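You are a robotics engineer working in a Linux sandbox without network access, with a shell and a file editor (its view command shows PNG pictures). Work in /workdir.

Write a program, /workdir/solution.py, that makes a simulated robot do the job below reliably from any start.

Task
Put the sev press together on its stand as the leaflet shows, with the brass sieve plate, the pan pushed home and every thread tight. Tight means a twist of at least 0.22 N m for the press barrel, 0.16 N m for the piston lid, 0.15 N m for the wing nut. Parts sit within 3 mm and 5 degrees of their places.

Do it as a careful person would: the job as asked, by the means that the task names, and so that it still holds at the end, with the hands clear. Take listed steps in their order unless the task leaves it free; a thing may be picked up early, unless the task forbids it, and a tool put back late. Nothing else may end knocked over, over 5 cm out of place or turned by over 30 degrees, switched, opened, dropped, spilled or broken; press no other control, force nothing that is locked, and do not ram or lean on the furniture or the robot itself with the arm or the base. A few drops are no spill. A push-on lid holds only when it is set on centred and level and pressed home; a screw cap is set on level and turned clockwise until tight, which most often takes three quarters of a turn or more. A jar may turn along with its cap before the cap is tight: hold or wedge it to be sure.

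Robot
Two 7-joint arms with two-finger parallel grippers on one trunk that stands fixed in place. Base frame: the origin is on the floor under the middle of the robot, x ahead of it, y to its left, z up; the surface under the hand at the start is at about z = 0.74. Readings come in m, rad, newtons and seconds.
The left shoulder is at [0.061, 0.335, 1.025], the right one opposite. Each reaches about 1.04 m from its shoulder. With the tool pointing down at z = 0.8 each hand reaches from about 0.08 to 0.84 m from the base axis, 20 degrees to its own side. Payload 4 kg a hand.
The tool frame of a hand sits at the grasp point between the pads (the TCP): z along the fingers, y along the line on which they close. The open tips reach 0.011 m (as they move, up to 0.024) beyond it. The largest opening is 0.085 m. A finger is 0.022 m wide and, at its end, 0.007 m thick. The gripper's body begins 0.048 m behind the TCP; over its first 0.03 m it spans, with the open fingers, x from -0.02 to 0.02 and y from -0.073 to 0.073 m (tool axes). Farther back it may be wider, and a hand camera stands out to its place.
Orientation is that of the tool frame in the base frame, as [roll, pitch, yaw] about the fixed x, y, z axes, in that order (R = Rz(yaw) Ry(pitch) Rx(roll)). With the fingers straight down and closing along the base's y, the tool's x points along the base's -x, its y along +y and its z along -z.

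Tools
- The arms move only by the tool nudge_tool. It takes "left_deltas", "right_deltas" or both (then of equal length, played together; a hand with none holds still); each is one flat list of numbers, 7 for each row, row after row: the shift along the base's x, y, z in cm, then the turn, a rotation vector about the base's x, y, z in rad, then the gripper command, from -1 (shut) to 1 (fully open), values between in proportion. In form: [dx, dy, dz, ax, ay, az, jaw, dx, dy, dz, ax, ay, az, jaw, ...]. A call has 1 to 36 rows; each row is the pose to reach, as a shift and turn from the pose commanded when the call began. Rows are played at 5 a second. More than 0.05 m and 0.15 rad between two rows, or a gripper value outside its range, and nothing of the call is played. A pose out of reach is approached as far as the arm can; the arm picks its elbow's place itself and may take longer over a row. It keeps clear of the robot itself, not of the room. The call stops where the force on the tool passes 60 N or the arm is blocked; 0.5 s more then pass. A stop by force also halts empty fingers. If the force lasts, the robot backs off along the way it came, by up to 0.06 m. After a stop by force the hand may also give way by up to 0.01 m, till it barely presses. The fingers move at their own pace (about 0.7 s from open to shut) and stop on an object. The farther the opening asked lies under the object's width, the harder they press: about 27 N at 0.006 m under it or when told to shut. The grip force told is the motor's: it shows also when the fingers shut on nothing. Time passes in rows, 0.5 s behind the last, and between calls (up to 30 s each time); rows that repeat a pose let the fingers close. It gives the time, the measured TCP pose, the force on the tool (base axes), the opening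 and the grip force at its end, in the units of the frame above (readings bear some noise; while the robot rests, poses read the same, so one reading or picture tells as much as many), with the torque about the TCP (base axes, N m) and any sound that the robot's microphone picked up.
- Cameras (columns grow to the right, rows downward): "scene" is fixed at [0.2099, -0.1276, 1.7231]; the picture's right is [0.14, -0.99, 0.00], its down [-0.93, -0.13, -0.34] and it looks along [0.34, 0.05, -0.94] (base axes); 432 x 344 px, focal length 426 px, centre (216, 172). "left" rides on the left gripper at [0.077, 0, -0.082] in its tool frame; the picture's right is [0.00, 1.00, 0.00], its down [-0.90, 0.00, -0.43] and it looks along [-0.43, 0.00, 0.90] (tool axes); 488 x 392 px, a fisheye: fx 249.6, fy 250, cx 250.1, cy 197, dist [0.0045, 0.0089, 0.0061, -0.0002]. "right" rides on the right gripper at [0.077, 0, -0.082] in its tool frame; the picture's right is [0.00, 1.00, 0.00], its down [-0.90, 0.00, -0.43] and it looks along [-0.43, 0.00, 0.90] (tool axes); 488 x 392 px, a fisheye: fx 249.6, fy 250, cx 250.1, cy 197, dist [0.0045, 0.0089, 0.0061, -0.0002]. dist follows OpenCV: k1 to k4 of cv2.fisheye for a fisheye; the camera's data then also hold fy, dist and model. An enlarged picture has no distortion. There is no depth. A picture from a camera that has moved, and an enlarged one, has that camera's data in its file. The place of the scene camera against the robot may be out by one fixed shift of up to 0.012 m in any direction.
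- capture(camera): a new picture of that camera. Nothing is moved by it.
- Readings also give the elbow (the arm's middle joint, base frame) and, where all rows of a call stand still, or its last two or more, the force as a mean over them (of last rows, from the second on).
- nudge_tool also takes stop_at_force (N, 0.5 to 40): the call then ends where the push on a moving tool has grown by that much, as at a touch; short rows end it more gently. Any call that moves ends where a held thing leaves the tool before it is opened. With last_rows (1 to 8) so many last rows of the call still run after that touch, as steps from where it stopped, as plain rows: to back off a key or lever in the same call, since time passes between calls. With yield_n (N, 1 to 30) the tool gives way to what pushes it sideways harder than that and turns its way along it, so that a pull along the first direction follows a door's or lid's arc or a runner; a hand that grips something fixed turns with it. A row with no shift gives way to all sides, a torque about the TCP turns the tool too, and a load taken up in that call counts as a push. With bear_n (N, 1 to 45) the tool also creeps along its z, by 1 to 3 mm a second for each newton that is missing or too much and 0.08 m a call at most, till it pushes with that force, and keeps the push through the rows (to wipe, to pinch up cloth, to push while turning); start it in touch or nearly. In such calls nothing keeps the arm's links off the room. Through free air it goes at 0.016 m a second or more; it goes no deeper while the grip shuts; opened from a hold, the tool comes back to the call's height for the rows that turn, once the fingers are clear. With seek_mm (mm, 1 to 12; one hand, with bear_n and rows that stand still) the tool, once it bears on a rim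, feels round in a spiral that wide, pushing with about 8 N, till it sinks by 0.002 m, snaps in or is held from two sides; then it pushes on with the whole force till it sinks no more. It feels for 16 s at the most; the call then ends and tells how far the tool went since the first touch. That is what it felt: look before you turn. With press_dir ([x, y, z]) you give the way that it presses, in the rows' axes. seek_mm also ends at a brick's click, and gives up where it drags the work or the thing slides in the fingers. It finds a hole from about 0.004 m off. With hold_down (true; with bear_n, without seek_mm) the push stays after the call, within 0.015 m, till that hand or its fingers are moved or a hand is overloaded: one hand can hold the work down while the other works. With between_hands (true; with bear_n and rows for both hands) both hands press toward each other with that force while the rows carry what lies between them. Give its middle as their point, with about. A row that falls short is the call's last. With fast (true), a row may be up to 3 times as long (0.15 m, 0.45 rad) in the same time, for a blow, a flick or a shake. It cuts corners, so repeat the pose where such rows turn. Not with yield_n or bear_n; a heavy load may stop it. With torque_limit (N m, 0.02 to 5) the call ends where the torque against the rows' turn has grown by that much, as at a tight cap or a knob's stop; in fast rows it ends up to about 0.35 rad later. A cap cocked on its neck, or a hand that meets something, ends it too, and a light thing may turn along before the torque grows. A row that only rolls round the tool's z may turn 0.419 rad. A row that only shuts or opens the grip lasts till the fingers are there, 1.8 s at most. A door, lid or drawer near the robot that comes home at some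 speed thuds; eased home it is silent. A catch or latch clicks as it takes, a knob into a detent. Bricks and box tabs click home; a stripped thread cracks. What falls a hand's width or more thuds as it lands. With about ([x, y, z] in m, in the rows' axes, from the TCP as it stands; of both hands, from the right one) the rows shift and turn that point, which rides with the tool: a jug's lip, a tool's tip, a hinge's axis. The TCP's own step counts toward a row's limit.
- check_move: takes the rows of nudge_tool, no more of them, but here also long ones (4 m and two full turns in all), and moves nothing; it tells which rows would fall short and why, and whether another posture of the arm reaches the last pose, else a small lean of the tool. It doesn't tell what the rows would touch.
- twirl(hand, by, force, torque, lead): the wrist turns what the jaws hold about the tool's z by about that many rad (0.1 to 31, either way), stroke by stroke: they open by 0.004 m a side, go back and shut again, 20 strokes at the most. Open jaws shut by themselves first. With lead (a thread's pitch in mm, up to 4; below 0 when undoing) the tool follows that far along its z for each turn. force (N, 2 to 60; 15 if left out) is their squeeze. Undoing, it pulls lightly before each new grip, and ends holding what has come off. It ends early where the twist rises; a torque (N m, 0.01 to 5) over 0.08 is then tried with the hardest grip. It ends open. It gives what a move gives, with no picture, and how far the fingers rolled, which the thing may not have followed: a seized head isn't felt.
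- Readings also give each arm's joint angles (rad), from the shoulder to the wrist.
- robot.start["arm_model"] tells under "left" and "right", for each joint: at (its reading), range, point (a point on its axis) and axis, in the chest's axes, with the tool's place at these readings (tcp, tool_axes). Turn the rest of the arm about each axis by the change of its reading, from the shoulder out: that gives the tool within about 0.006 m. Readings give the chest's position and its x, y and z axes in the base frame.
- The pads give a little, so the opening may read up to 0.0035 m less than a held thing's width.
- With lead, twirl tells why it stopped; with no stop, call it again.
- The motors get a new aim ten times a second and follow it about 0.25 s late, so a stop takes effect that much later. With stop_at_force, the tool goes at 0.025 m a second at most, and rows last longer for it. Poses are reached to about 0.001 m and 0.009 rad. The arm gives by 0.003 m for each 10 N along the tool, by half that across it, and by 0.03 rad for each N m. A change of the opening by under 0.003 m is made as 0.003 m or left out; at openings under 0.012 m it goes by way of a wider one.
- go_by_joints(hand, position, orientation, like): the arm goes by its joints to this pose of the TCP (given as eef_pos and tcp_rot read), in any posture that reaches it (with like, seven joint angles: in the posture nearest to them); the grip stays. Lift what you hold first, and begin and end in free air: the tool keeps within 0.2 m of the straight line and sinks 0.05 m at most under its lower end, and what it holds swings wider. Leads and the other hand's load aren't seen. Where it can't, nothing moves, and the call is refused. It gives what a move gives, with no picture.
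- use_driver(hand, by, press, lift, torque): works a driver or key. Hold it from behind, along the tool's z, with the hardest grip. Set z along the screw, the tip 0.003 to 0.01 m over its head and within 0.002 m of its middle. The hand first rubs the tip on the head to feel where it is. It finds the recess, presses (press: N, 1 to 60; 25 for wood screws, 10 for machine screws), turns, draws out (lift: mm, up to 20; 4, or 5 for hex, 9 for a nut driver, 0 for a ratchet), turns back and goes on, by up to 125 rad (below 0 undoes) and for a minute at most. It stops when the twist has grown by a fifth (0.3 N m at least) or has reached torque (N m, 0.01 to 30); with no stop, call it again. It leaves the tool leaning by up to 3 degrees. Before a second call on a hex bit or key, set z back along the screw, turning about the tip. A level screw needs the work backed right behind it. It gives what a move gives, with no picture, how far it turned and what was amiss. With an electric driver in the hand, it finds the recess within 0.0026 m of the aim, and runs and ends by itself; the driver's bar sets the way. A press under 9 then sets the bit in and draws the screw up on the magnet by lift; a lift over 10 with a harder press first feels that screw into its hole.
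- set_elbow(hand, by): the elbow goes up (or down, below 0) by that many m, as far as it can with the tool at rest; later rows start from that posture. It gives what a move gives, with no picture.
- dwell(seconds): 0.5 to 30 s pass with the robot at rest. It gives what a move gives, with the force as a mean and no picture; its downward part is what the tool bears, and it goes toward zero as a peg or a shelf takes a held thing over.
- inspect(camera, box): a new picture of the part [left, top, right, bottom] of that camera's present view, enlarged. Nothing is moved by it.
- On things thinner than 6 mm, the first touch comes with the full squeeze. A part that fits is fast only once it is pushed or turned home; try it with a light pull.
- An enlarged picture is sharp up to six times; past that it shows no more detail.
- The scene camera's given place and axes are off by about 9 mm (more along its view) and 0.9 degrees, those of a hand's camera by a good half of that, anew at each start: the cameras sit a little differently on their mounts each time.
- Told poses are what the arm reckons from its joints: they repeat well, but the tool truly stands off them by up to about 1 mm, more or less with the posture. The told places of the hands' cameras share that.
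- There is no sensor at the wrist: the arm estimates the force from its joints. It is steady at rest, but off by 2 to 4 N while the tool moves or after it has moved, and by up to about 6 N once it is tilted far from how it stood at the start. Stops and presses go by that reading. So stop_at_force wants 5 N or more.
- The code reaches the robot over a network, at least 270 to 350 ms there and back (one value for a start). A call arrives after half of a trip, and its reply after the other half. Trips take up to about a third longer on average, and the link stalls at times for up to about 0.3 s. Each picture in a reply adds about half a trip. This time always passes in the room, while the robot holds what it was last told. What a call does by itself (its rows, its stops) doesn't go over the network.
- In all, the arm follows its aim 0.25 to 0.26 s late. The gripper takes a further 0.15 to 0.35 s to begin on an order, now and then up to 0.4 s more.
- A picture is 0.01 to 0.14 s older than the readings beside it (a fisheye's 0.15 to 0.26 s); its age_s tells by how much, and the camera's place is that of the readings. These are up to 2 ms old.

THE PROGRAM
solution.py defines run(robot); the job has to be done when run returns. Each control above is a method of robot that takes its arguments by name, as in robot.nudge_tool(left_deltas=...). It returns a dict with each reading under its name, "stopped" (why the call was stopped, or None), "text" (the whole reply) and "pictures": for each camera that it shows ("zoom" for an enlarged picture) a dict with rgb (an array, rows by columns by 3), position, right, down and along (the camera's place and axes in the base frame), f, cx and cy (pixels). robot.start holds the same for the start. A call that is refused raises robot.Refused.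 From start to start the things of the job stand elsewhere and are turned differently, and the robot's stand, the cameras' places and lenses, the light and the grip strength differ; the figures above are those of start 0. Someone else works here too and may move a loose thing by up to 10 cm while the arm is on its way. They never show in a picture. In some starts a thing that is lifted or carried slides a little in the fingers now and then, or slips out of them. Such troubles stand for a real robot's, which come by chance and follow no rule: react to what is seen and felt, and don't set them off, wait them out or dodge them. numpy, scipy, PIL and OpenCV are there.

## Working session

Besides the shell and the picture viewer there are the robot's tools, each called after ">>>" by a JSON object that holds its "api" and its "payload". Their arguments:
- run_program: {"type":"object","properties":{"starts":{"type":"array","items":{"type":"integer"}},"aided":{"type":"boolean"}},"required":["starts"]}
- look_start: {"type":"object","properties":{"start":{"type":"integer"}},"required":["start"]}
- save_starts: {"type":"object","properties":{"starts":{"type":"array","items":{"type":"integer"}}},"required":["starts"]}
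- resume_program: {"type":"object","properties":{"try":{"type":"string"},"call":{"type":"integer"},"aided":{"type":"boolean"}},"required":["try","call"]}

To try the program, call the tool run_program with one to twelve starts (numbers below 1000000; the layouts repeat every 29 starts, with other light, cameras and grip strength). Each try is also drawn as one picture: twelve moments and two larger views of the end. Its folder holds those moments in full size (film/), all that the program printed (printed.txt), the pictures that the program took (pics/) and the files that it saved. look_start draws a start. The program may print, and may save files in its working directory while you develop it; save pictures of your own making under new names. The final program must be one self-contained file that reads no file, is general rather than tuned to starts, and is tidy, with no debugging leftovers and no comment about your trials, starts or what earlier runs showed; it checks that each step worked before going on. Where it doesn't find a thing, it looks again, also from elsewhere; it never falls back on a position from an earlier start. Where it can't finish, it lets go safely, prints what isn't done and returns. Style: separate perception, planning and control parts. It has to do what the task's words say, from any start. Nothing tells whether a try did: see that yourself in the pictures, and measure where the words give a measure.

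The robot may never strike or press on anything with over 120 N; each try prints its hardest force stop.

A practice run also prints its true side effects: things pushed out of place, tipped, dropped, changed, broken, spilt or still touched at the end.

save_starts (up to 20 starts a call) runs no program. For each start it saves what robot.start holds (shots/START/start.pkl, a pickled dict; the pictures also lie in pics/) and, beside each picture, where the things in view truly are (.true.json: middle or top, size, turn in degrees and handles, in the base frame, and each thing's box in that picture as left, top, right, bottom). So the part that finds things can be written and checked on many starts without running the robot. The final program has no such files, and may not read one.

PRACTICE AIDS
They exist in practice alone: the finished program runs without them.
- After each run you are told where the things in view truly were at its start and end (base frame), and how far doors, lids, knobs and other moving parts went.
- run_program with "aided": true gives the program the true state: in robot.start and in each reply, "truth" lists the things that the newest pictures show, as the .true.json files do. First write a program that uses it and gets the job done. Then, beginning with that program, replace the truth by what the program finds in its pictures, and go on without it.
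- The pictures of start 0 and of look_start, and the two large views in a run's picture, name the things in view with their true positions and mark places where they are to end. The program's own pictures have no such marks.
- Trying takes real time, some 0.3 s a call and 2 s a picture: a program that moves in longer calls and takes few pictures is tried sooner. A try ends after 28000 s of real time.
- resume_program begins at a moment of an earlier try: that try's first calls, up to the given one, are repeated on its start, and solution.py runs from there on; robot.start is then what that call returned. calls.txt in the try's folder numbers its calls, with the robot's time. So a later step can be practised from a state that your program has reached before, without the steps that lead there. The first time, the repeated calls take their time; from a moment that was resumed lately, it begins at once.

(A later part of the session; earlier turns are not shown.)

```bash
cd /workdir && cat src/c_reach.py src/c_tasks.py
```

```text
# ======================================================================================
# Planning
# ======================================================================================

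ROOM = (-0.75, 0.53)
DETOURS = ((0, 0), (0.09, 0), (0.13, 0), (0.09, 0.05), (0.17, 0), (0.13, 0.06), (0.24, 0), (0.17, 0.1),
           (0.24, 0.05), (0.24, 0.12), (0.24, 0.2), (0.3, 0.12), (0.3, 0.25), (0.05, 0), (0.05, 0.05))


class Kinematics:
    """An arm's posture for a tool pose, with the elbow at the top of its circle."""

    def __init__(self, model, chest):
        points = np.array(model["point"])
        self.shoulder = np.array([*points[0, :2], points[1, 2]]) + chest
        self.upper = np.linalg.norm(points[3] - points[1])
        self.fore = np.linalg.norm(points[5] - points[3])
        self.hand = np.linalg.norm(model["tcp"] - points[5])
        self.outward = np.sign(self.shoulder[1])

    def posture(self, poses):
        """The elbow's place, the wrist's distance, and the forearm twist, wrist bend and roll."""
        poses = np.asarray(poses)
        tool_x, tool_z = poses[..., :3, 0], poses[..., :3, 2]
        wrist = poses[..., :3, 3] - self.hand * tool_z
        span = np.linalg.norm(wrist - self.shoulder, axis=-1, keepdims=True)
        along = (wrist - self.shoulder) / span
        hinge = unit(np.cross(Z, along))
        foot = (self.upper ** 2 - self.fore ** 2 + span ** 2) / (2 * span)
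        rise = np.sqrt(np.maximum(self.upper ** 2 - foot ** 2, 0))
        elbow = self.shoulder + foot * along + rise * np.cross(along, hinge)
        forearm = unit(wrist - elbow)
        pitch_axis = unit(np.cross(forearm, tool_z))
        twist = np.arctan2(np.sum(np.cross(hinge, pitch_axis) * forearm, -1), np.sum(hinge * pitch_axis, -1))
        bend = np.arccos(np.clip(np.sum(forearm * tool_z, -1), -1, 1))
        roll = np.arctan2(-np.sum(pitch_axis * tool_x, -1), np.sum(np.cross(tool_z, pitch_axis) * tool_x, -1))
        return elbow, span[..., 0], twist, bend, roll

    def roll(self, poses):
        return self.posture(poses)[4]

    def slack(self, poses, any_roll=False):
        """How far the poses are inside the reach: in m, with 0.1 m for each rad of joint travel."""
        _, span, twist, bend, roll = self.posture(poses)
        angles = [2.3 - np.abs(twist), bend - 0.4, 1.92 - bend, 2.7 - np.abs(roll) * (not any_roll)]
        return np.min([self.upper + self.fore - 0.011 - span, span - 0.3, 0.1 * np.min(angles, axis=0)], axis=0)

    def joints(self, pose):
        elbow, span, twist, bend, roll = self.posture(pose)
        upper = elbow - self.shoulder
        ahead = unit((pose[:3, 3] - self.hand * pose[:3, 2] - self.shoulder) * [1, 1, 0])
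        crook = np.arccos((span ** 2 - self.upper ** 2 - self.fore ** 2) / (2 * self.upper * self.fore))
        angles = [-self.outward * heading(ahead), np.arctan2(upper @ ahead, upper[2]), 0.0, crook,
                  self.outward * twist, bend, self.outward * roll]
        return [float(angle) for angle in angles]

    def blend(self, start, end):
        """Poses from start to end, rolling the way round that keeps the last joint off its stop."""
        tilt = swing(start[:3, 2], end[:3, 2])
        rest = inverse(turn(tilt) @ start) @ end
        spin = heading(rest[:3, 0])
        for _ in range(2):
            travel = np.linalg.norm(end[:3, 3] - start[:3, 3])
            count = int(max(travel / 0.03, np.hypot(spin, np.linalg.norm(tilt)) / 0.11)) + 1
            path = np.array([turn(tilt * t) @ start @ turn(Z * spin * t) for t in np.linspace(0, 1, count + 1)])
            path[:, :3, 3] = np.linspace(start[:3, 3], end[:3, 3], count + 1)
            rolls = self.roll(path)
            wraps = np.round((np.unwrap(rolls)[-1] - rolls[-1]) / (2 * np.pi))
            if not wraps:
                break
            spin -= 2 * np.pi * wraps
        return path[1:]


def straight(start, end, step=0.03):
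    """Poses along the short way from start to end."""
    rotvec = rotvec_between(start, end)
    travel = end[:3, 3] - start[:3, 3]
    count = int(max(np.linalg.norm(travel) / step, np.linalg.norm(rotvec) / 0.11)) + 1
    return np.array([shift(*(travel * t)) @ turn(rotvec * t, start[:3, 3]) @ start
                     for t in np.linspace(0, 1, count + 1)[1:]])


def clearance(moving, obstacles, limit=0.03, floor=TABLE):
    """The least distance of the moving bodies from the obstacles, the table and the room."""
    for shape, pose in moving:
        corners = apply(pose, shape.corners)
        limit = min(limit, corners[:, 2].min() - floor, ROOM[1] - corners[:, 1].max(),
                    corners[:, 1].min() - ROOM[0])
        for obstacle in obstacles:
            if limit > 0:
                limit = gap_between((shape, pose), obstacle, limit)
    return limit


def carried(load, pose):
    return [(shape, pose @ offset) for shape, offset in load]


def route(kinematics, start, goal, load, obstacles):
    """A clear path for the tool and its load, lifted and drawn in as far as needed, or None."""
    ends = min(clearance(carried(load, pose), obstacles) for pose in (start, goal))
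    slack = min(0.0, *kinematics.slack([start, goal])) - 0.004
    far = np.linalg.norm(goal[:2, 3] - start[:2, 3]) > 0.1 or np.linalg.norm(rotvec_between(start, goal)) > 0.6
    floors = [min(shape.lowest(pose) for shape, pose in carried(load, end)) for end in (start, goal)]

    def via(pose, rise, pull):
        inward = unit((kinematics.shoulder - pose[:3, 3]) * [1, 1, 0])
        return shift(*(pull * inward + max(rise, 0) * Z)) @ pose

    for height, pull in DETOURS:
        if far and not height:
            continue
        stops = [via(pose, TABLE + height - floor, pull) for pose, floor in zip((start, goal), floors)]
        stops = [start] + [stop for stop, end in zip(stops, (start, goal)) if not np.allclose(stop, end)] + [goal]
        path = np.concatenate([kinematics.blend(a, b) for a, b in itertools.pairwise(stops)])
        if kinematics.slack(path).min() < slack:
            continue
        away = np.minimum(*(np.linalg.norm(path[:, :3, 3] - end[:3, 3], axis=1) for end in (start, goal)))
        needed = np.minimum(0.02, 0.7 * ends - 0.001 + 0.15 * away)
        if all(clearance(carried(load, pose), obstacles, 0.021) >= least for pose, least in zip(path, needed)):
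            return path
    return None


@functools.lru_cache(maxsize=None)
def sight_lines():
    """Tool axes, and rays of the hand's camera that pass clear of the fingers, for viewing."""
    axes, rays, costs = [], [], []
    for azimuth, lean, bearing, aside in itertools.product(
            np.arange(24) * np.pi / 12, (0, 0.2, 0.4, -0.2), (0.05, 0.25, 0.42), (0, 0.35, -0.35)):
        axes.append(turn(Z * azimuth) @ DOWN @ turn(-Y * lean))
        rays.append(unit([-np.sin(bearing), np.sin(aside), np.cos(bearing)]))
        costs.append(0.5 * abs(lean) + 0.4 * abs(aside) + 0.3 * abs(bearing - 0.3))
    return np.array(axes), np.array(rays), np.array(costs)


def viewpoints(kinematics, start, point, distance, slant, eyes=()):
    """Reachable tool poses that view the point at about this slant and from a new side, best first."""
    poses, rays, costs = (values.copy() for values in sight_lines())
    sight = np.einsum("nij,nj->ni", poses[:, :3, :3], rays)
    poses[:, :3, 3] = point - distance * sight - poses[:, :3, :3] @ MOUNT[:3, 3]
    costs += 3 * np.abs(np.arccos(-sight[:, 2]) - slant)
    costs += np.linalg.norm(poses[:, :3, 3] - start[:3, 3], axis=1)
    costs += 0.15 * np.abs(kinematics.roll(poses) - kinematics.roll(start))
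    for eye in eyes:
        costs += 4 * np.maximum(0.85 - np.arccos(np.clip(sight @ unit(point - eye), -1, 1)), 0)
    order = [k for k in np.argsort(costs)]
    reachable = kinematics.slack(poses) > 0.005
    return [(costs[k], poses[k]) for k in order if reachable[k]]


SLANTS = (35, 45, 55, 65, 90, 115, 125, 135, 145, 180)
APPROACH = 0.045
SPOTS = list(itertools.product((0.40, 0.36, 0.44), (0.0, -0.08, 0.08, -0.16, 0.16, -0.24, 0.24)))

# Ways to pinch each part: the heading of the closing line (degrees) and the width along it, the
# point that it passes through, the tool's leans about it, how far the tips may reach past the
# point (mm), the greatest lean with which the part can be fitted, and a cost.
PINCHES = {
    "pan": [(0, 3.4, (51.7, 0, 32), (0, 15, 30), (12, 8, 4), 30, 0.0)],
    "cup": [(90, 58.1, (0, 0, 19), (0, 15, 30), (6, 4, 2), 30, 0.0),
            (65, 58.1, (0, 0, 19), (0, 15), (6, 4), 15, 0.3),
            (115, 58.1, (0, 0, 19), (0, 15), (6, 4), 15, 0.3),
            (90, 58.1, (0, 0, 13), SLANTS, (8, 4), -1, 0.3)],
    "sieve plate": [(0, 49.4, (0, 0, 1.35), (0, 12, 24), (2.6, 0.9), 24, 0.0)],
    "barrel": [(0, 50.0, (0, 0, 55), (0,), (16, 8), 0, 0.0),
               (0, 50.0, (0, 0, 40), SLANTS, (12, 6), -1, 0.0),
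               (0, 50.0, (0, 0, 58), SLANTS[:5], (10,), -1, 0.4),
               (0, 50.0, (0, 0, 20), SLANTS[2:], (10,), -1, 0.4)],
    "lid": [(0, 59.4, (0, 0, 17), (0,), (3,), 0, 0.0),
            (0, 59.4, (0, 0, 13.6), SLANTS, (10, 7, 4), -1, 0.0)],
    "crank": [(90, 19.6, (0, 0, 5.5), (0, 15, 30), (3.5, 1.5, -0.5), 30, 0.0),
              (0, 17.4, (62, 0, 23), (0, *SLANTS), (7, 4), -1, 0.3),
              (90, 17.4, (62, 0, 23), (0, 20), (10,), -1, 0.5)],
    "wing nut": [(0, 35.6, (0, 0, 13), (0, 15), (8, 5), 15, 0.0),
                 (0, 35.6, (0, 0, 14), (60, 75, 90, 105, 120), (5.5, 4, 2.5), 105, 0.0),
                 (0, 35.6, (0, 0, 14), (135, 150, 180), (5, 3), -1, 0.0),
                 *[(side * roll, 35.3, (0, 0, 14), (75, 90, 105), (8, 7, 6), 105, 0.2)
                   for side in (1, -1) for roll in (10, 18)]],
}


@dataclass(eq=False)
class Grasp:
    """A pinch: the tool's pose in the thing's frame and the width between the pads."""
    tool: np.ndarray
    width: float
    fits: bool
    cost: float


def contact_length(shape, tool, width):
    """The length over which the shorter of the two pads touches the shape, were it a little off."""
    x, y, z = apply(inverse(tool), shape.points).T
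    under = (np.abs(x) < 0.010) & (np.abs(tip_reach(width) - 0.0195 - z) < 0.018)
    touches = [under & (side * y > width / 2 - 0.8 * MM) for side in (1, -1)]
    return min(np.hypot(np.ptp(x[touch]), np.ptp(z[touch])) if touch.any() else 0.0 for touch in touches)


@functools.lru_cache(maxsize=None)
def grasps_of(thing):
    grasps = []
    for bearing, width, point, leans, depths, fit_lean, cost in PINCHES[thing.name]:
        bearing, width = np.radians(bearing), width * MM
        for lean, depth in itertools.product({side * lean for lean in leans for side in (1, -1)}, depths):
            tool = (shift(*np.array(point) * MM) @ turn(level(bearing) * np.radians(lean))
                    @ turn(Z * (bearing + np.pi / 2)) @ DOWN @ shift(z=depth * MM - tip_reach(width)))
            length = contact_length(thing.shape, tool, width)
            if length > 1.2 * MM and gap_between((finger_shape(width + 0.004), tool), (thing.shape, np.eye(4)), MM) > 0.6 * MM:
                price = cost + 2 * MM / length + 0.025 * (max(depths) - depth) + 0.01 * abs(lean) * (abs(lean) <= fit_lean <= 30)
                grasps += [Grasp(tool @ turn(Z * flip), width, abs(lean) <= fit_lean, price) for flip in (0, np.pi)]
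    return grasps


@dataclass
class Move:
    """Which arm takes a thing, how, and the poses along which the thing is then set down."""
    arm: object
    grasp: Grasp
    source: np.ndarray
    opening: float
    way: np.ndarray
    cost: float


def posture_cost(kinematics, tools, width):
    """What it costs to bring the tool to each pose: infinite out of reach or into the table."""
    slack = np.minimum(kinematics.slack(tools), kinematics.slack(tools @ shift(z=-APPROACH)) + 0.003)
    lowest = (tools[..., 2, :3] @ hand_shape(width).corners.T).min(axis=-1) + tools[..., 2, 3]
    cost = (12 * np.maximum(0.03 - slack, 0) + 0.04 * np.abs(kinematics.roll(tools))
            + 0.6 * (1 + tools[..., 2, 2]) ** 2 + 0.5 * np.abs(tools[..., 2, 1]))
    return np.where((slack > 0.002) & (lowest > TABLE + 0.4 * MM), cost, np.inf)


class Planner:
    """Finds how to bring one thing to its seat, setting it down on the way where it must.

    floors are bodies that the fingers may come very near; the obstacles need more room. Each of
    the ways is a row of poses that ends at the seat.
    """

    def __init__(self, thing, arms, floors, obstacles, ways):
        self.thing, self.arms, self.floors, self.obstacles = thing, arms, floors, obstacles
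        self.ways = np.array(ways)
        self.known = {}

    def next_move(self):
        """The first move of the shortest plan, and how often that plan sets the thing down."""
        for stops in range(4 if self.seat_in_reach() else 0):
            move = self.move(self.thing.pose, stops)
            if move:
                return move, stops
        return None, None

    def seat_in_reach(self):
        return any(self.recall(self.delivery, arm, grasp, 0)[1] is not None
                   for arm in self.arms for grasp in grasps_of(self.thing) if grasp.fits)

    def recall(self, method, *arguments):
        key = (method.__name__, *(a.tobytes() if isinstance(a, np.ndarray) else a for a in arguments))
            self.known[key] = method(*arguments)

    def stagings(self, stops):
        """Ways down onto free spots of the table: upright at the last stop, also lying before."""
        rests = [turn(X * tilt) @ shift(*-self.thing.shape.centre) for tilt in (0, np.pi / 2, -np.pi / 2)]
        reach = self.thing.shape.radius + 0.03
        disc = Shape([tube(reach / MM, (1, 90), PAPER)], 8.0)
        spots = [shift(*spot, TABLE) for spot in SPOTS]
        spots = [spot for spot in spots if clearance([(disc, spot)], self.floors + self.obstacles, floor=0) > 0][:9]
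        poses = [spot @ turn(Z * k * np.pi / 6) @ shift(z=-self.thing.shape.lowest(rest)) @ rest
                 for rest in rests[:1 if stops == 1 else 3] for spot in spots for k in range(12)]
        return np.array([[shift(z=0.025) @ pose, pose] for pose in poses]).reshape(-1, 2, 4, 4)

    def crowding(self, arm, tools, opening):
        """What it costs to have the hand at these poses: infinite where it is too near to things."""
        hands = [(hand_shape(opening), tool) for tool in tools]
        parked = [(hand_shape(WIDEST), other.rest) for other in self.arms if other is not arm]
        gap = 3 * clearance(hands, self.floors, 0.003)
        gap = clearance(hands, self.obstacles + parked, gap, floor=0)
        return 1.5 * (1 - gap / 0.009) ** 2 if gap > 1.2 * MM else np.inf

    def access(self, arm, grasp, pose, outward=(0.0, 0.015, 0.03, APPROACH)):
        """The cost and the opening with which the hand can come at, or leave, the thing."""
        tool = pose @ grasp.tool
        best, closed = (np.inf, None), self.crowding(arm, [tool], grasp.width)
        for extra, penalty in ((0.022, 0.0), (0.013, 0.15), (0.008, 0.5)):
            if closed + penalty < best[0]:
                opening = min(grasp.width + extra, WIDEST)
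                cost = self.crowding(arm, [tool @ shift(z=-back) for back in outward], opening)
                best = min(best, (max(cost, closed) + penalty, opening), key=lambda entry: entry[0])
        return best

    def way_costs(self, arm, grasp, stops):
        ways = self.recall(self.stagings, stops) if stops else self.ways
        costs = posture_cost(arm.kinematics, ways @ grasp.tool, grasp.width).max(axis=1)
        return ways, costs + (0.001 * np.arange(len(ways)) if stops else 0)

    def delivery(self, arm, grasp, stops):
        """The cost and the way of setting the thing down from this grasp so that the plan can go on."""
        ways, costs = self.recall(self.way_costs, arm, grasp, stops)
        best = (np.inf, None)
        for k in np.argsort(costs)[:40]:
            if costs[k] >= best[0] - 0.25:
                break
            cost = costs[k] + max(self.crowding(arm, ways[k] @ grasp.tool, grasp.width),
                                  self.access(arm, grasp, ways[k][-1], (0.0, APPROACH))[0])
            if cost < best[0] and stops:
                onward = self.recall(self.move, ways[k][-1], stops - 1)
                cost = cost + 0.1 * onward.cost if onward else np.inf
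            best = min(best, (cost, ways[k]), key=lambda entry: entry[0])
        return best

    def move(self, pose, stops):
        """The cheapest move from this pose in a plan with so many stops, or None."""
        sources, options = self.thing.twins(pose), []
        for arm, grasp in itertools.product(self.arms, grasps_of(self.thing)):
            if stops or grasp.fits:
                costs = posture_cost(arm.kinematics, sources @ grasp.tool, grasp.width) + grasp.cost
                if np.isfinite(costs).any():
                    onward = self.recall(self.way_costs, arm, grasp, stops)[1].min(initial=np.inf)
                    options += [(cost + onward, cost, arm, grasp, source) for cost, source in zip(costs, sources)]
        best = None
        for bound, cost, arm, grasp, source in sorted(options, key=lambda option: option[0]):
            limit = best.cost - 0.15 if best else np.inf
            if bound >= limit:
                break
            access, opening = self.recall(self.access, arm, grasp, source)
            if bound + access < limit:
                onward, way = self.recall(self.delivery, arm, grasp, stops)
                if cost + access + onward < limit:
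                    best = Move(arm, grasp, source, opening, way, cost + access + onward)
        return best
```

```bash
cd /workdir && cat src/d_arm.py src/e_bench.py src/f_job.py
```

```text
# ======================================================================================
# Control
# ======================================================================================

class Trouble(Exception):
    """A step did not work out."""


class Arm:
    """One arm with its gripper and its camera."""

    def __init__(self, robot, side):
        self.robot, self.side = robot, side
        self.reply = robot.start
        self.kinematics = Kinematics(robot.start["arm_model"][side], robot.start["chest position"])
        self.camera = Camera()
        self.overview = View(robot.start["pictures"][side], self.camera)
        self.jaw = WIDEST
        self.held = None
        self.in_hand = None
        place = np.array([0.42, 0.38 * self.kinematics.outward, 1.06])
        self.rest = shift(*place) @ turn(Z * np.pi) @ DOWN

    def reading(self, name):
        return np.array(self.reply[f"{self.side}_{name}"])

    @property
    def pose(self):
        return pose_of(Rotation.from_euler("xyz", self.reading("tcp_rot")).as_matrix(), self.reading("eef_pos"))

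    @property
    def opening(self):
        return float(self.reading("opening"))

    @property
    def load(self):
        """The hand and what it holds, as bodies in the tool frame."""
        hand = [(hand_shape(self.opening), np.eye(4))]
        return hand + [(self.held.shape, self.in_hand)] if self.held else hand

    def send(self, path, **options):
        """Plays up to 36 poses as one call and returns why it stopped early, if it did."""
        start = self.pose
        jaw = float(np.clip(2 * self.jaw / WIDEST - 1, -1, 1))
        rows = [[*(100 * (pose[:3, 3] - start[:3, 3])), *rotvec_between(start, pose), jaw] for pose in path]
        self.reply = self.robot.nudge_tool(**{f"{self.side}_deltas": np.ravel(rows).tolist()}, **options)
        return self.reply["stopped"]

    def follow(self, path):
        """Moves along a path through free air."""
        while len(path):
            turns = [np.linalg.norm(rotvec_between(self.pose, pose)) for pose in path[:36]]
            count = max(1, int(np.argmax(np.append(turns, np.pi) > 1.9)))
            stopped = self.send(path[:count])
            if stopped:
                raise Trouble(f"the {self.side} arm was stopped: {stopped}")
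            goal, path = path[count - 1], path[count:]
            if np.linalg.norm(goal[:3, 3] - self.pose[:3, 3]) > 0.008 or np.linalg.norm(rotvec_between(goal, self.pose)) > 0.04:
                raise Trouble(f"the {self.side} arm fell short")
            self.raise_elbow()

    def feel(self, goal, force=8.0, step=0.002):
        """Moves straight to a pose, slowly; tells whether a touch ended the move."""
        path = straight(self.pose, goal, step)
        return any(self.send(path[k:k + 36], stop_at_force=force) for k in range(0, len(path), 36))

    def raise_elbow(self):
        top = self.kinematics.posture(self.pose)[0]
        if np.linalg.norm(top - self.reading("elbow")) > 0.05:
            self.reply = self.robot.set_elbow(hand=self.side, by=0.3)

    def unwind(self, pose):
        """Goes to a pose in free air by the joints, into the posture that the plans count on."""
        angles = Rotation.from_matrix(pose[:3, :3]).as_euler("xyz")
        self.reply = self.robot.go_by_joints(hand=self.side, position=pose[:3, 3].tolist(),
                                             orientation=angles.tolist(), like=self.kinematics.joints(pose))

    def set_jaw(self, opening):
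        self.jaw = min(opening, WIDEST)
        self.send([self.pose])

    def picture(self, point=None, radius=0.0):
        """A view from the hand's camera: all of it, or enlarged on a ball round a point."""
        if point is None:
            picture = self.robot.capture(camera=self.side)["pictures"][self.side]
        else:
            point = apply(self.overview.tool @ inverse(self.pose), point)
            size = self.overview.size
            half = np.clip(radius * self.overview.pixels_per_metre(point), size[0] / 12, size[1] / 2 - 1)
            middle = np.clip(self.overview.project(point), half, size - half)
            window = np.round(np.concatenate([middle - half, middle + half])).astype(int).tolist()
            picture = self.robot.inspect(camera=self.side, box=window)["pictures"]["zoom"]
        if not self.camera.count:
            self.camera.balance(picture["rgb"])
        self.camera.compare(picture, self.pose)
        return View(picture, self.camera, self.opening)


AREA = ((0.3, -0.6), (0.92, 0.48))
UNSEEN = (Shape([box((330, 950), (-620, 520), (0, 85), PAPER)], 30.0), shift(z=TABLE))
CALIBRATION_VIEWS = ((0.24, 0.6, -2.2), (0.3, 0.1, -1.1), (0.23, 0.55, 0.0), (0.21, 0.1, 1.1),
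                     (0.24, 0.6, 2.2), (0.32, 0.7, 1.5))


class Bench:
    """The things on the table as they were last seen, and the arms that go round and look at them."""

    def __init__(self, robot):
        self.arms = [Arm(robot, side) for side in ("left", "right")]
        self.things = {thing.name: thing for thing in press_things()}
        self.stand = self.things["stand"]
        self.boards = [self.things["large board"], self.things["small board"]]
        self.active = self.arms[0]
        self.overviews = []
        self.seen = {}

    def bodies(self, *without):
        without += tuple(arm.held for arm in self.arms)
        return [thing.body for thing in self.things.values() if thing.pose is not None and thing not in without]

    def obstacles(self, arm):
        hands = [(hand_shape(WIDEST), other.rest) for other in self.arms if other is not arm]
        unseen = [UNSEEN] if any(thing.pose is None for thing in self.things.values()) else []
        return self.bodies() + hands + unseen

    def go(self, arm, goal):
        """Brings a hand to a pose by a clear way, the other hand to its rest first."""
        if arm is not self.active:
            self.go(self.active, self.active.rest)
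            self.active = arm
        path = route(arm.kinematics, arm.pose, goal, arm.load, self.obstacles(arm))
        if path is None:
            legs = [route(arm.kinematics, *ends, arm.load, self.obstacles(arm))
                    for ends in ((arm.pose, arm.rest), (arm.rest, goal))]
            if any(leg is None for leg in legs):
                raise Trouble(f"there is no clear way for the {arm.side} arm")
            path = np.concatenate(legs)
        arm.follow(path)

    def look(self, point, radius, views=(), arms=None, distance=0.23, slant=0.5, roll=None, at=None):
        """An enlarged view of a point, from another side than the given views, unhidden if it can be."""
        options = []
        for arm in arms or self.arms:
            eyes = [view.eye for view in views]
            for cost, pose in viewpoints(arm.kinematics, arm.pose, point, distance, slant, eyes):
                cost += 0.5 * (arm is not self.active)
                if roll is not None:
                    cost += 2 * abs(arm.kinematics.roll(pose) - roll * arm.kinematics.outward)
                options.append((cost, arm, pose))
        clear = []
        for cost, arm, pose in sorted(options, key=lambda option: option[0]):
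            if len(clear) < 12 and clearance(carried(arm.load, pose), self.obstacles(arm)) > 0.018:
                hidden = hidden_share(apply(pose, MOUNT[:3, 3]), point, radius / 3, self.bodies(at)) if at else 0
                clear.append((cost + 2 * hidden, arm, pose))
        if not clear:
            raise Trouble("there is no place to look from")
        _, arm, pose = min(clear, key=lambda option: option[0])
        self.go(arm, pose)
        return arm.picture(point, radius)

    def survey(self):
        """Takes pictures of the whole table from above."""
        self.overviews = []
        for arm in sorted(self.arms, key=lambda arm: arm is not self.active):
            outward = arm.kinematics.outward
            for x, y in ((0.56, 0.315 * outward - 0.045), (0.53, 0.02 * outward)):
                self.go(arm, shift(x, y, TABLE + 0.3) @ turn(-Z * outward * np.pi / 2) @ DOWN)
                self.overviews.append(arm.picture())

    def calibrate(self, arm, middle):
        """Finds how the camera sits on the hand, from views of the stand and of the finger pads."""
        views = [self.look(middle, 0.105, arms=[arm], distance=distance, slant=slant, roll=roll)
                 for distance, slant, roll in CALIBRATION_VIEWS]
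        pads = []
        for opening, radius in ((0.06, 0.05), (0.02, 0.035)):
            arm.set_jaw(opening)
            view = arm.picture(apply(arm.pose, 0.005 * Z), radius)
            view.blockers = []
            pads.append((view, Shape(pad_prisms(arm.opening), 1.5), view.tool))
        arm.set_jaw(WIDEST)
        return fit_camera(self.stand, views, middle, arm.camera, pads)

    def take_stock(self):
        """Calibrates the cameras and finds everything on the table."""
        for arm in self.arms:
            arm.unwind(arm.rest)
        leaflet = self.things["leaflet"]
        for _ in range(3):
            self.survey()
            leaflet.pose = find_leaflet(leaflet.shape, self.overviews)[1]
            guesses = sightings(self.stand, self.overviews, AREA)
            fits = [self.calibrate(arm, apply(guess, self.stand.shape.centre))
                    for guess in guesses[:1] for arm in self.arms[::-1]]
            if fits and min(score for score, _ in fits) >= self.stand.match:
                break
        else:
            raise Trouble("the stand was not found")
        self.stand.pose = fits[-1][1]
        leaflet.pose = find_leaflet(leaflet.shape, self.overviews)[1]
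        for board in self.boards:
            guess = apply(sightings(board, self.overviews, AREA)[0], board.shape.centre)
            pose = recognise(board, self.overviews, guess)[1]
            board.pose = max(board.twins(pose), key=lambda twin: twin[0, 0])
        for thing in self.things.values():
            if thing.pose is None:
                self.find(thing)
        for board in self.boards:
            near = [view for thing, views in self.seen.items() for view in views
                    if np.linalg.norm(thing.centre - board.centre) < 0.2]
            board.pose = polish(board, self.overviews + near, board.pose, self.bodies(board), (3, 2, 1.5))[1]

    def examine(self, thing, middle, radius=0.016):
        """Looks at a place from two sides for a thing; gives (agreement, pose, views)."""
        frame, others, views = thing.shape.radius + radius + 0.008, self.bodies(thing), []
        for _ in range(2):
            views.append(self.look(middle, frame, views, at=thing))
            score, pose = recognise(thing, views, middle, others, radius)
            if score < 0.7 * thing.match:
                break
            middle = apply(pose, thing.shape.centre)
        return score, pose, views

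    def find(self, thing):
        """Looks for a thing at the places where the overviews may show it, then in new overviews."""
        best = (0.0, None, None)
        for attempt in range(2):
            if attempt or not self.overviews:
                self.survey()
            taken = [body for body in self.bodies(thing, *self.boards)]
            guesses = [guess for guess in sightings(thing, self.overviews, AREA)
                       if not overlaps((thing.shape, guess), taken)]
            for guess in guesses[:5]:
                best = max(best, self.examine(thing, apply(guess, thing.shape.centre)), key=lambda fit: fit[0])
                if best[0] >= thing.match:
                    break
            if best[0] >= 0.85 * thing.match:
                return self.accept(thing, *best[1:])
        raise Trouble(f"the {thing.name} was not found")

    def accept(self, thing, pose, views):
        if thing.name == "barrel":
            if abs(knurl_balance(pose, views)) < 0.7:
                views = views + [self.look(apply(pose, thing.shape.centre), 0.05, views, slant=0.9, at=thing)]
            if knurl_balance(pose, views) < 0:
                pose = pose @ turn(X * np.pi, thing.shape.centre)
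        thing.pose = settled(thing.shape, pose, [board.body for board in self.boards])
        self.seen[thing] = views


# ======================================================================================
# The job
# ======================================================================================

def held_pose(arm, view, others):
    """The held thing's pose in the tool frame as a view shows it, with its agreement."""
    shape, tool = arm.held.shape, view.tool
    spread = (0.003, 0.0005, 0.003, 0.01, 0.1, 0.03)
    pose = refine(shape, tool @ arm.in_hand, [view], (4, 2.5, 1.5, 1, 1), others, spread, tool[:3, :3])
    return agreement(shape, pose, [view], others), inverse(tool) @ pose


class Job(Bench):
    def planner(self, thing, ways):
        floors = [other for other in self.things.values() if other.fitted or other in (self.stand, *self.boards)]
        return Planner(thing, self.arms, [floor.body for floor in floors if floor is not thing],
                       self.bodies(thing, *floors), ways)

    def pick(self, thing, move):
        arm, tool = move.arm, move.source @ move.grasp.tool
        self.go(arm, tool @ shift(z=-APPROACH))
        arm.set_jaw(move.opening)
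        view = arm.picture(thing.centre, thing.shape.radius + 0.01)
        score, pose = polish(thing, [view], move.source, self.bodies(thing))
        print(thing.name, "hover", round(score, 2), ((apply(pose, thing.shape.centre) - thing.centre) * 1e3).round(1))
        if arm.feel(tool):
            raise Trouble(f"the hand met something on its way to the {thing.name}")
        arm.set_jaw(0)
        print("opening", arm.opening, move.grasp.width, arm.reading("contact_force"))
        arm.held, arm.in_hand = thing, inverse(arm.pose) @ move.source
        arm.follow(straight(arm.pose, shift(z=0.03) @ arm.pose, 0.006))

    def check_hold(self, arm, radius=0.0):
        thing = arm.held
        view = arm.picture(apply(arm.pose @ arm.in_hand, thing.shape.centre), max(radius, thing.shape.radius + 0.01))
        score, in_hand = held_pose(arm, view, self.bodies())
        print(thing.name, "in hand", round(score, 2), ((apply(in_hand, thing.shape.centre) - apply(arm.in_hand, thing.shape.centre)) * 1e3).round(1),
              np.degrees(rotvec_between(arm.in_hand, in_hand)).round(1))
        arm.in_hand = in_hand
        return view

    def release(self, arm, opening):
        thing = arm.held
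        thing.pose = arm.pose @ arm.in_hand
        arm.held = None
        arm.set_jaw(opening)
        arm.follow(straight(arm.pose, arm.pose @ shift(z=-APPROACH), 0.01))

    def set_down(self, thing, move):
        arm = move.arm
        self.go(arm, move.way[0] @ inverse(arm.in_hand))
        self.check_hold(arm)
        arm.follow(straight(arm.pose, shift(z=0.006) @ move.way[-1] @ inverse(arm.in_hand), 0.01))
        touched = arm.feel(shift(z=-0.0005) @ move.way[-1] @ inverse(arm.in_hand), 5.0, 0.0007)
        print("set down", touched, arm.reading("contact_force"))
        self.release(arm, move.grasp.width + 0.022)
        score, pose, views = self.examine(thing, thing.centre)
        print("after", round(score, 2), ((apply(pose, thing.shape.centre) - thing.centre) * 1e3).round(1), pose[2, 2].round(2))
        self.accept(thing, pose, views)

    def fetch(self, thing, ways):
        for _ in range(5):
            move, stops = self.planner(thing, ways).next_move()
            if move is None:
                raise Trouble(f"the {thing.name} cannot be taken")
            self.pick(thing, move)
            if not stops:
                return move
            self.set_down(thing, move)
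```

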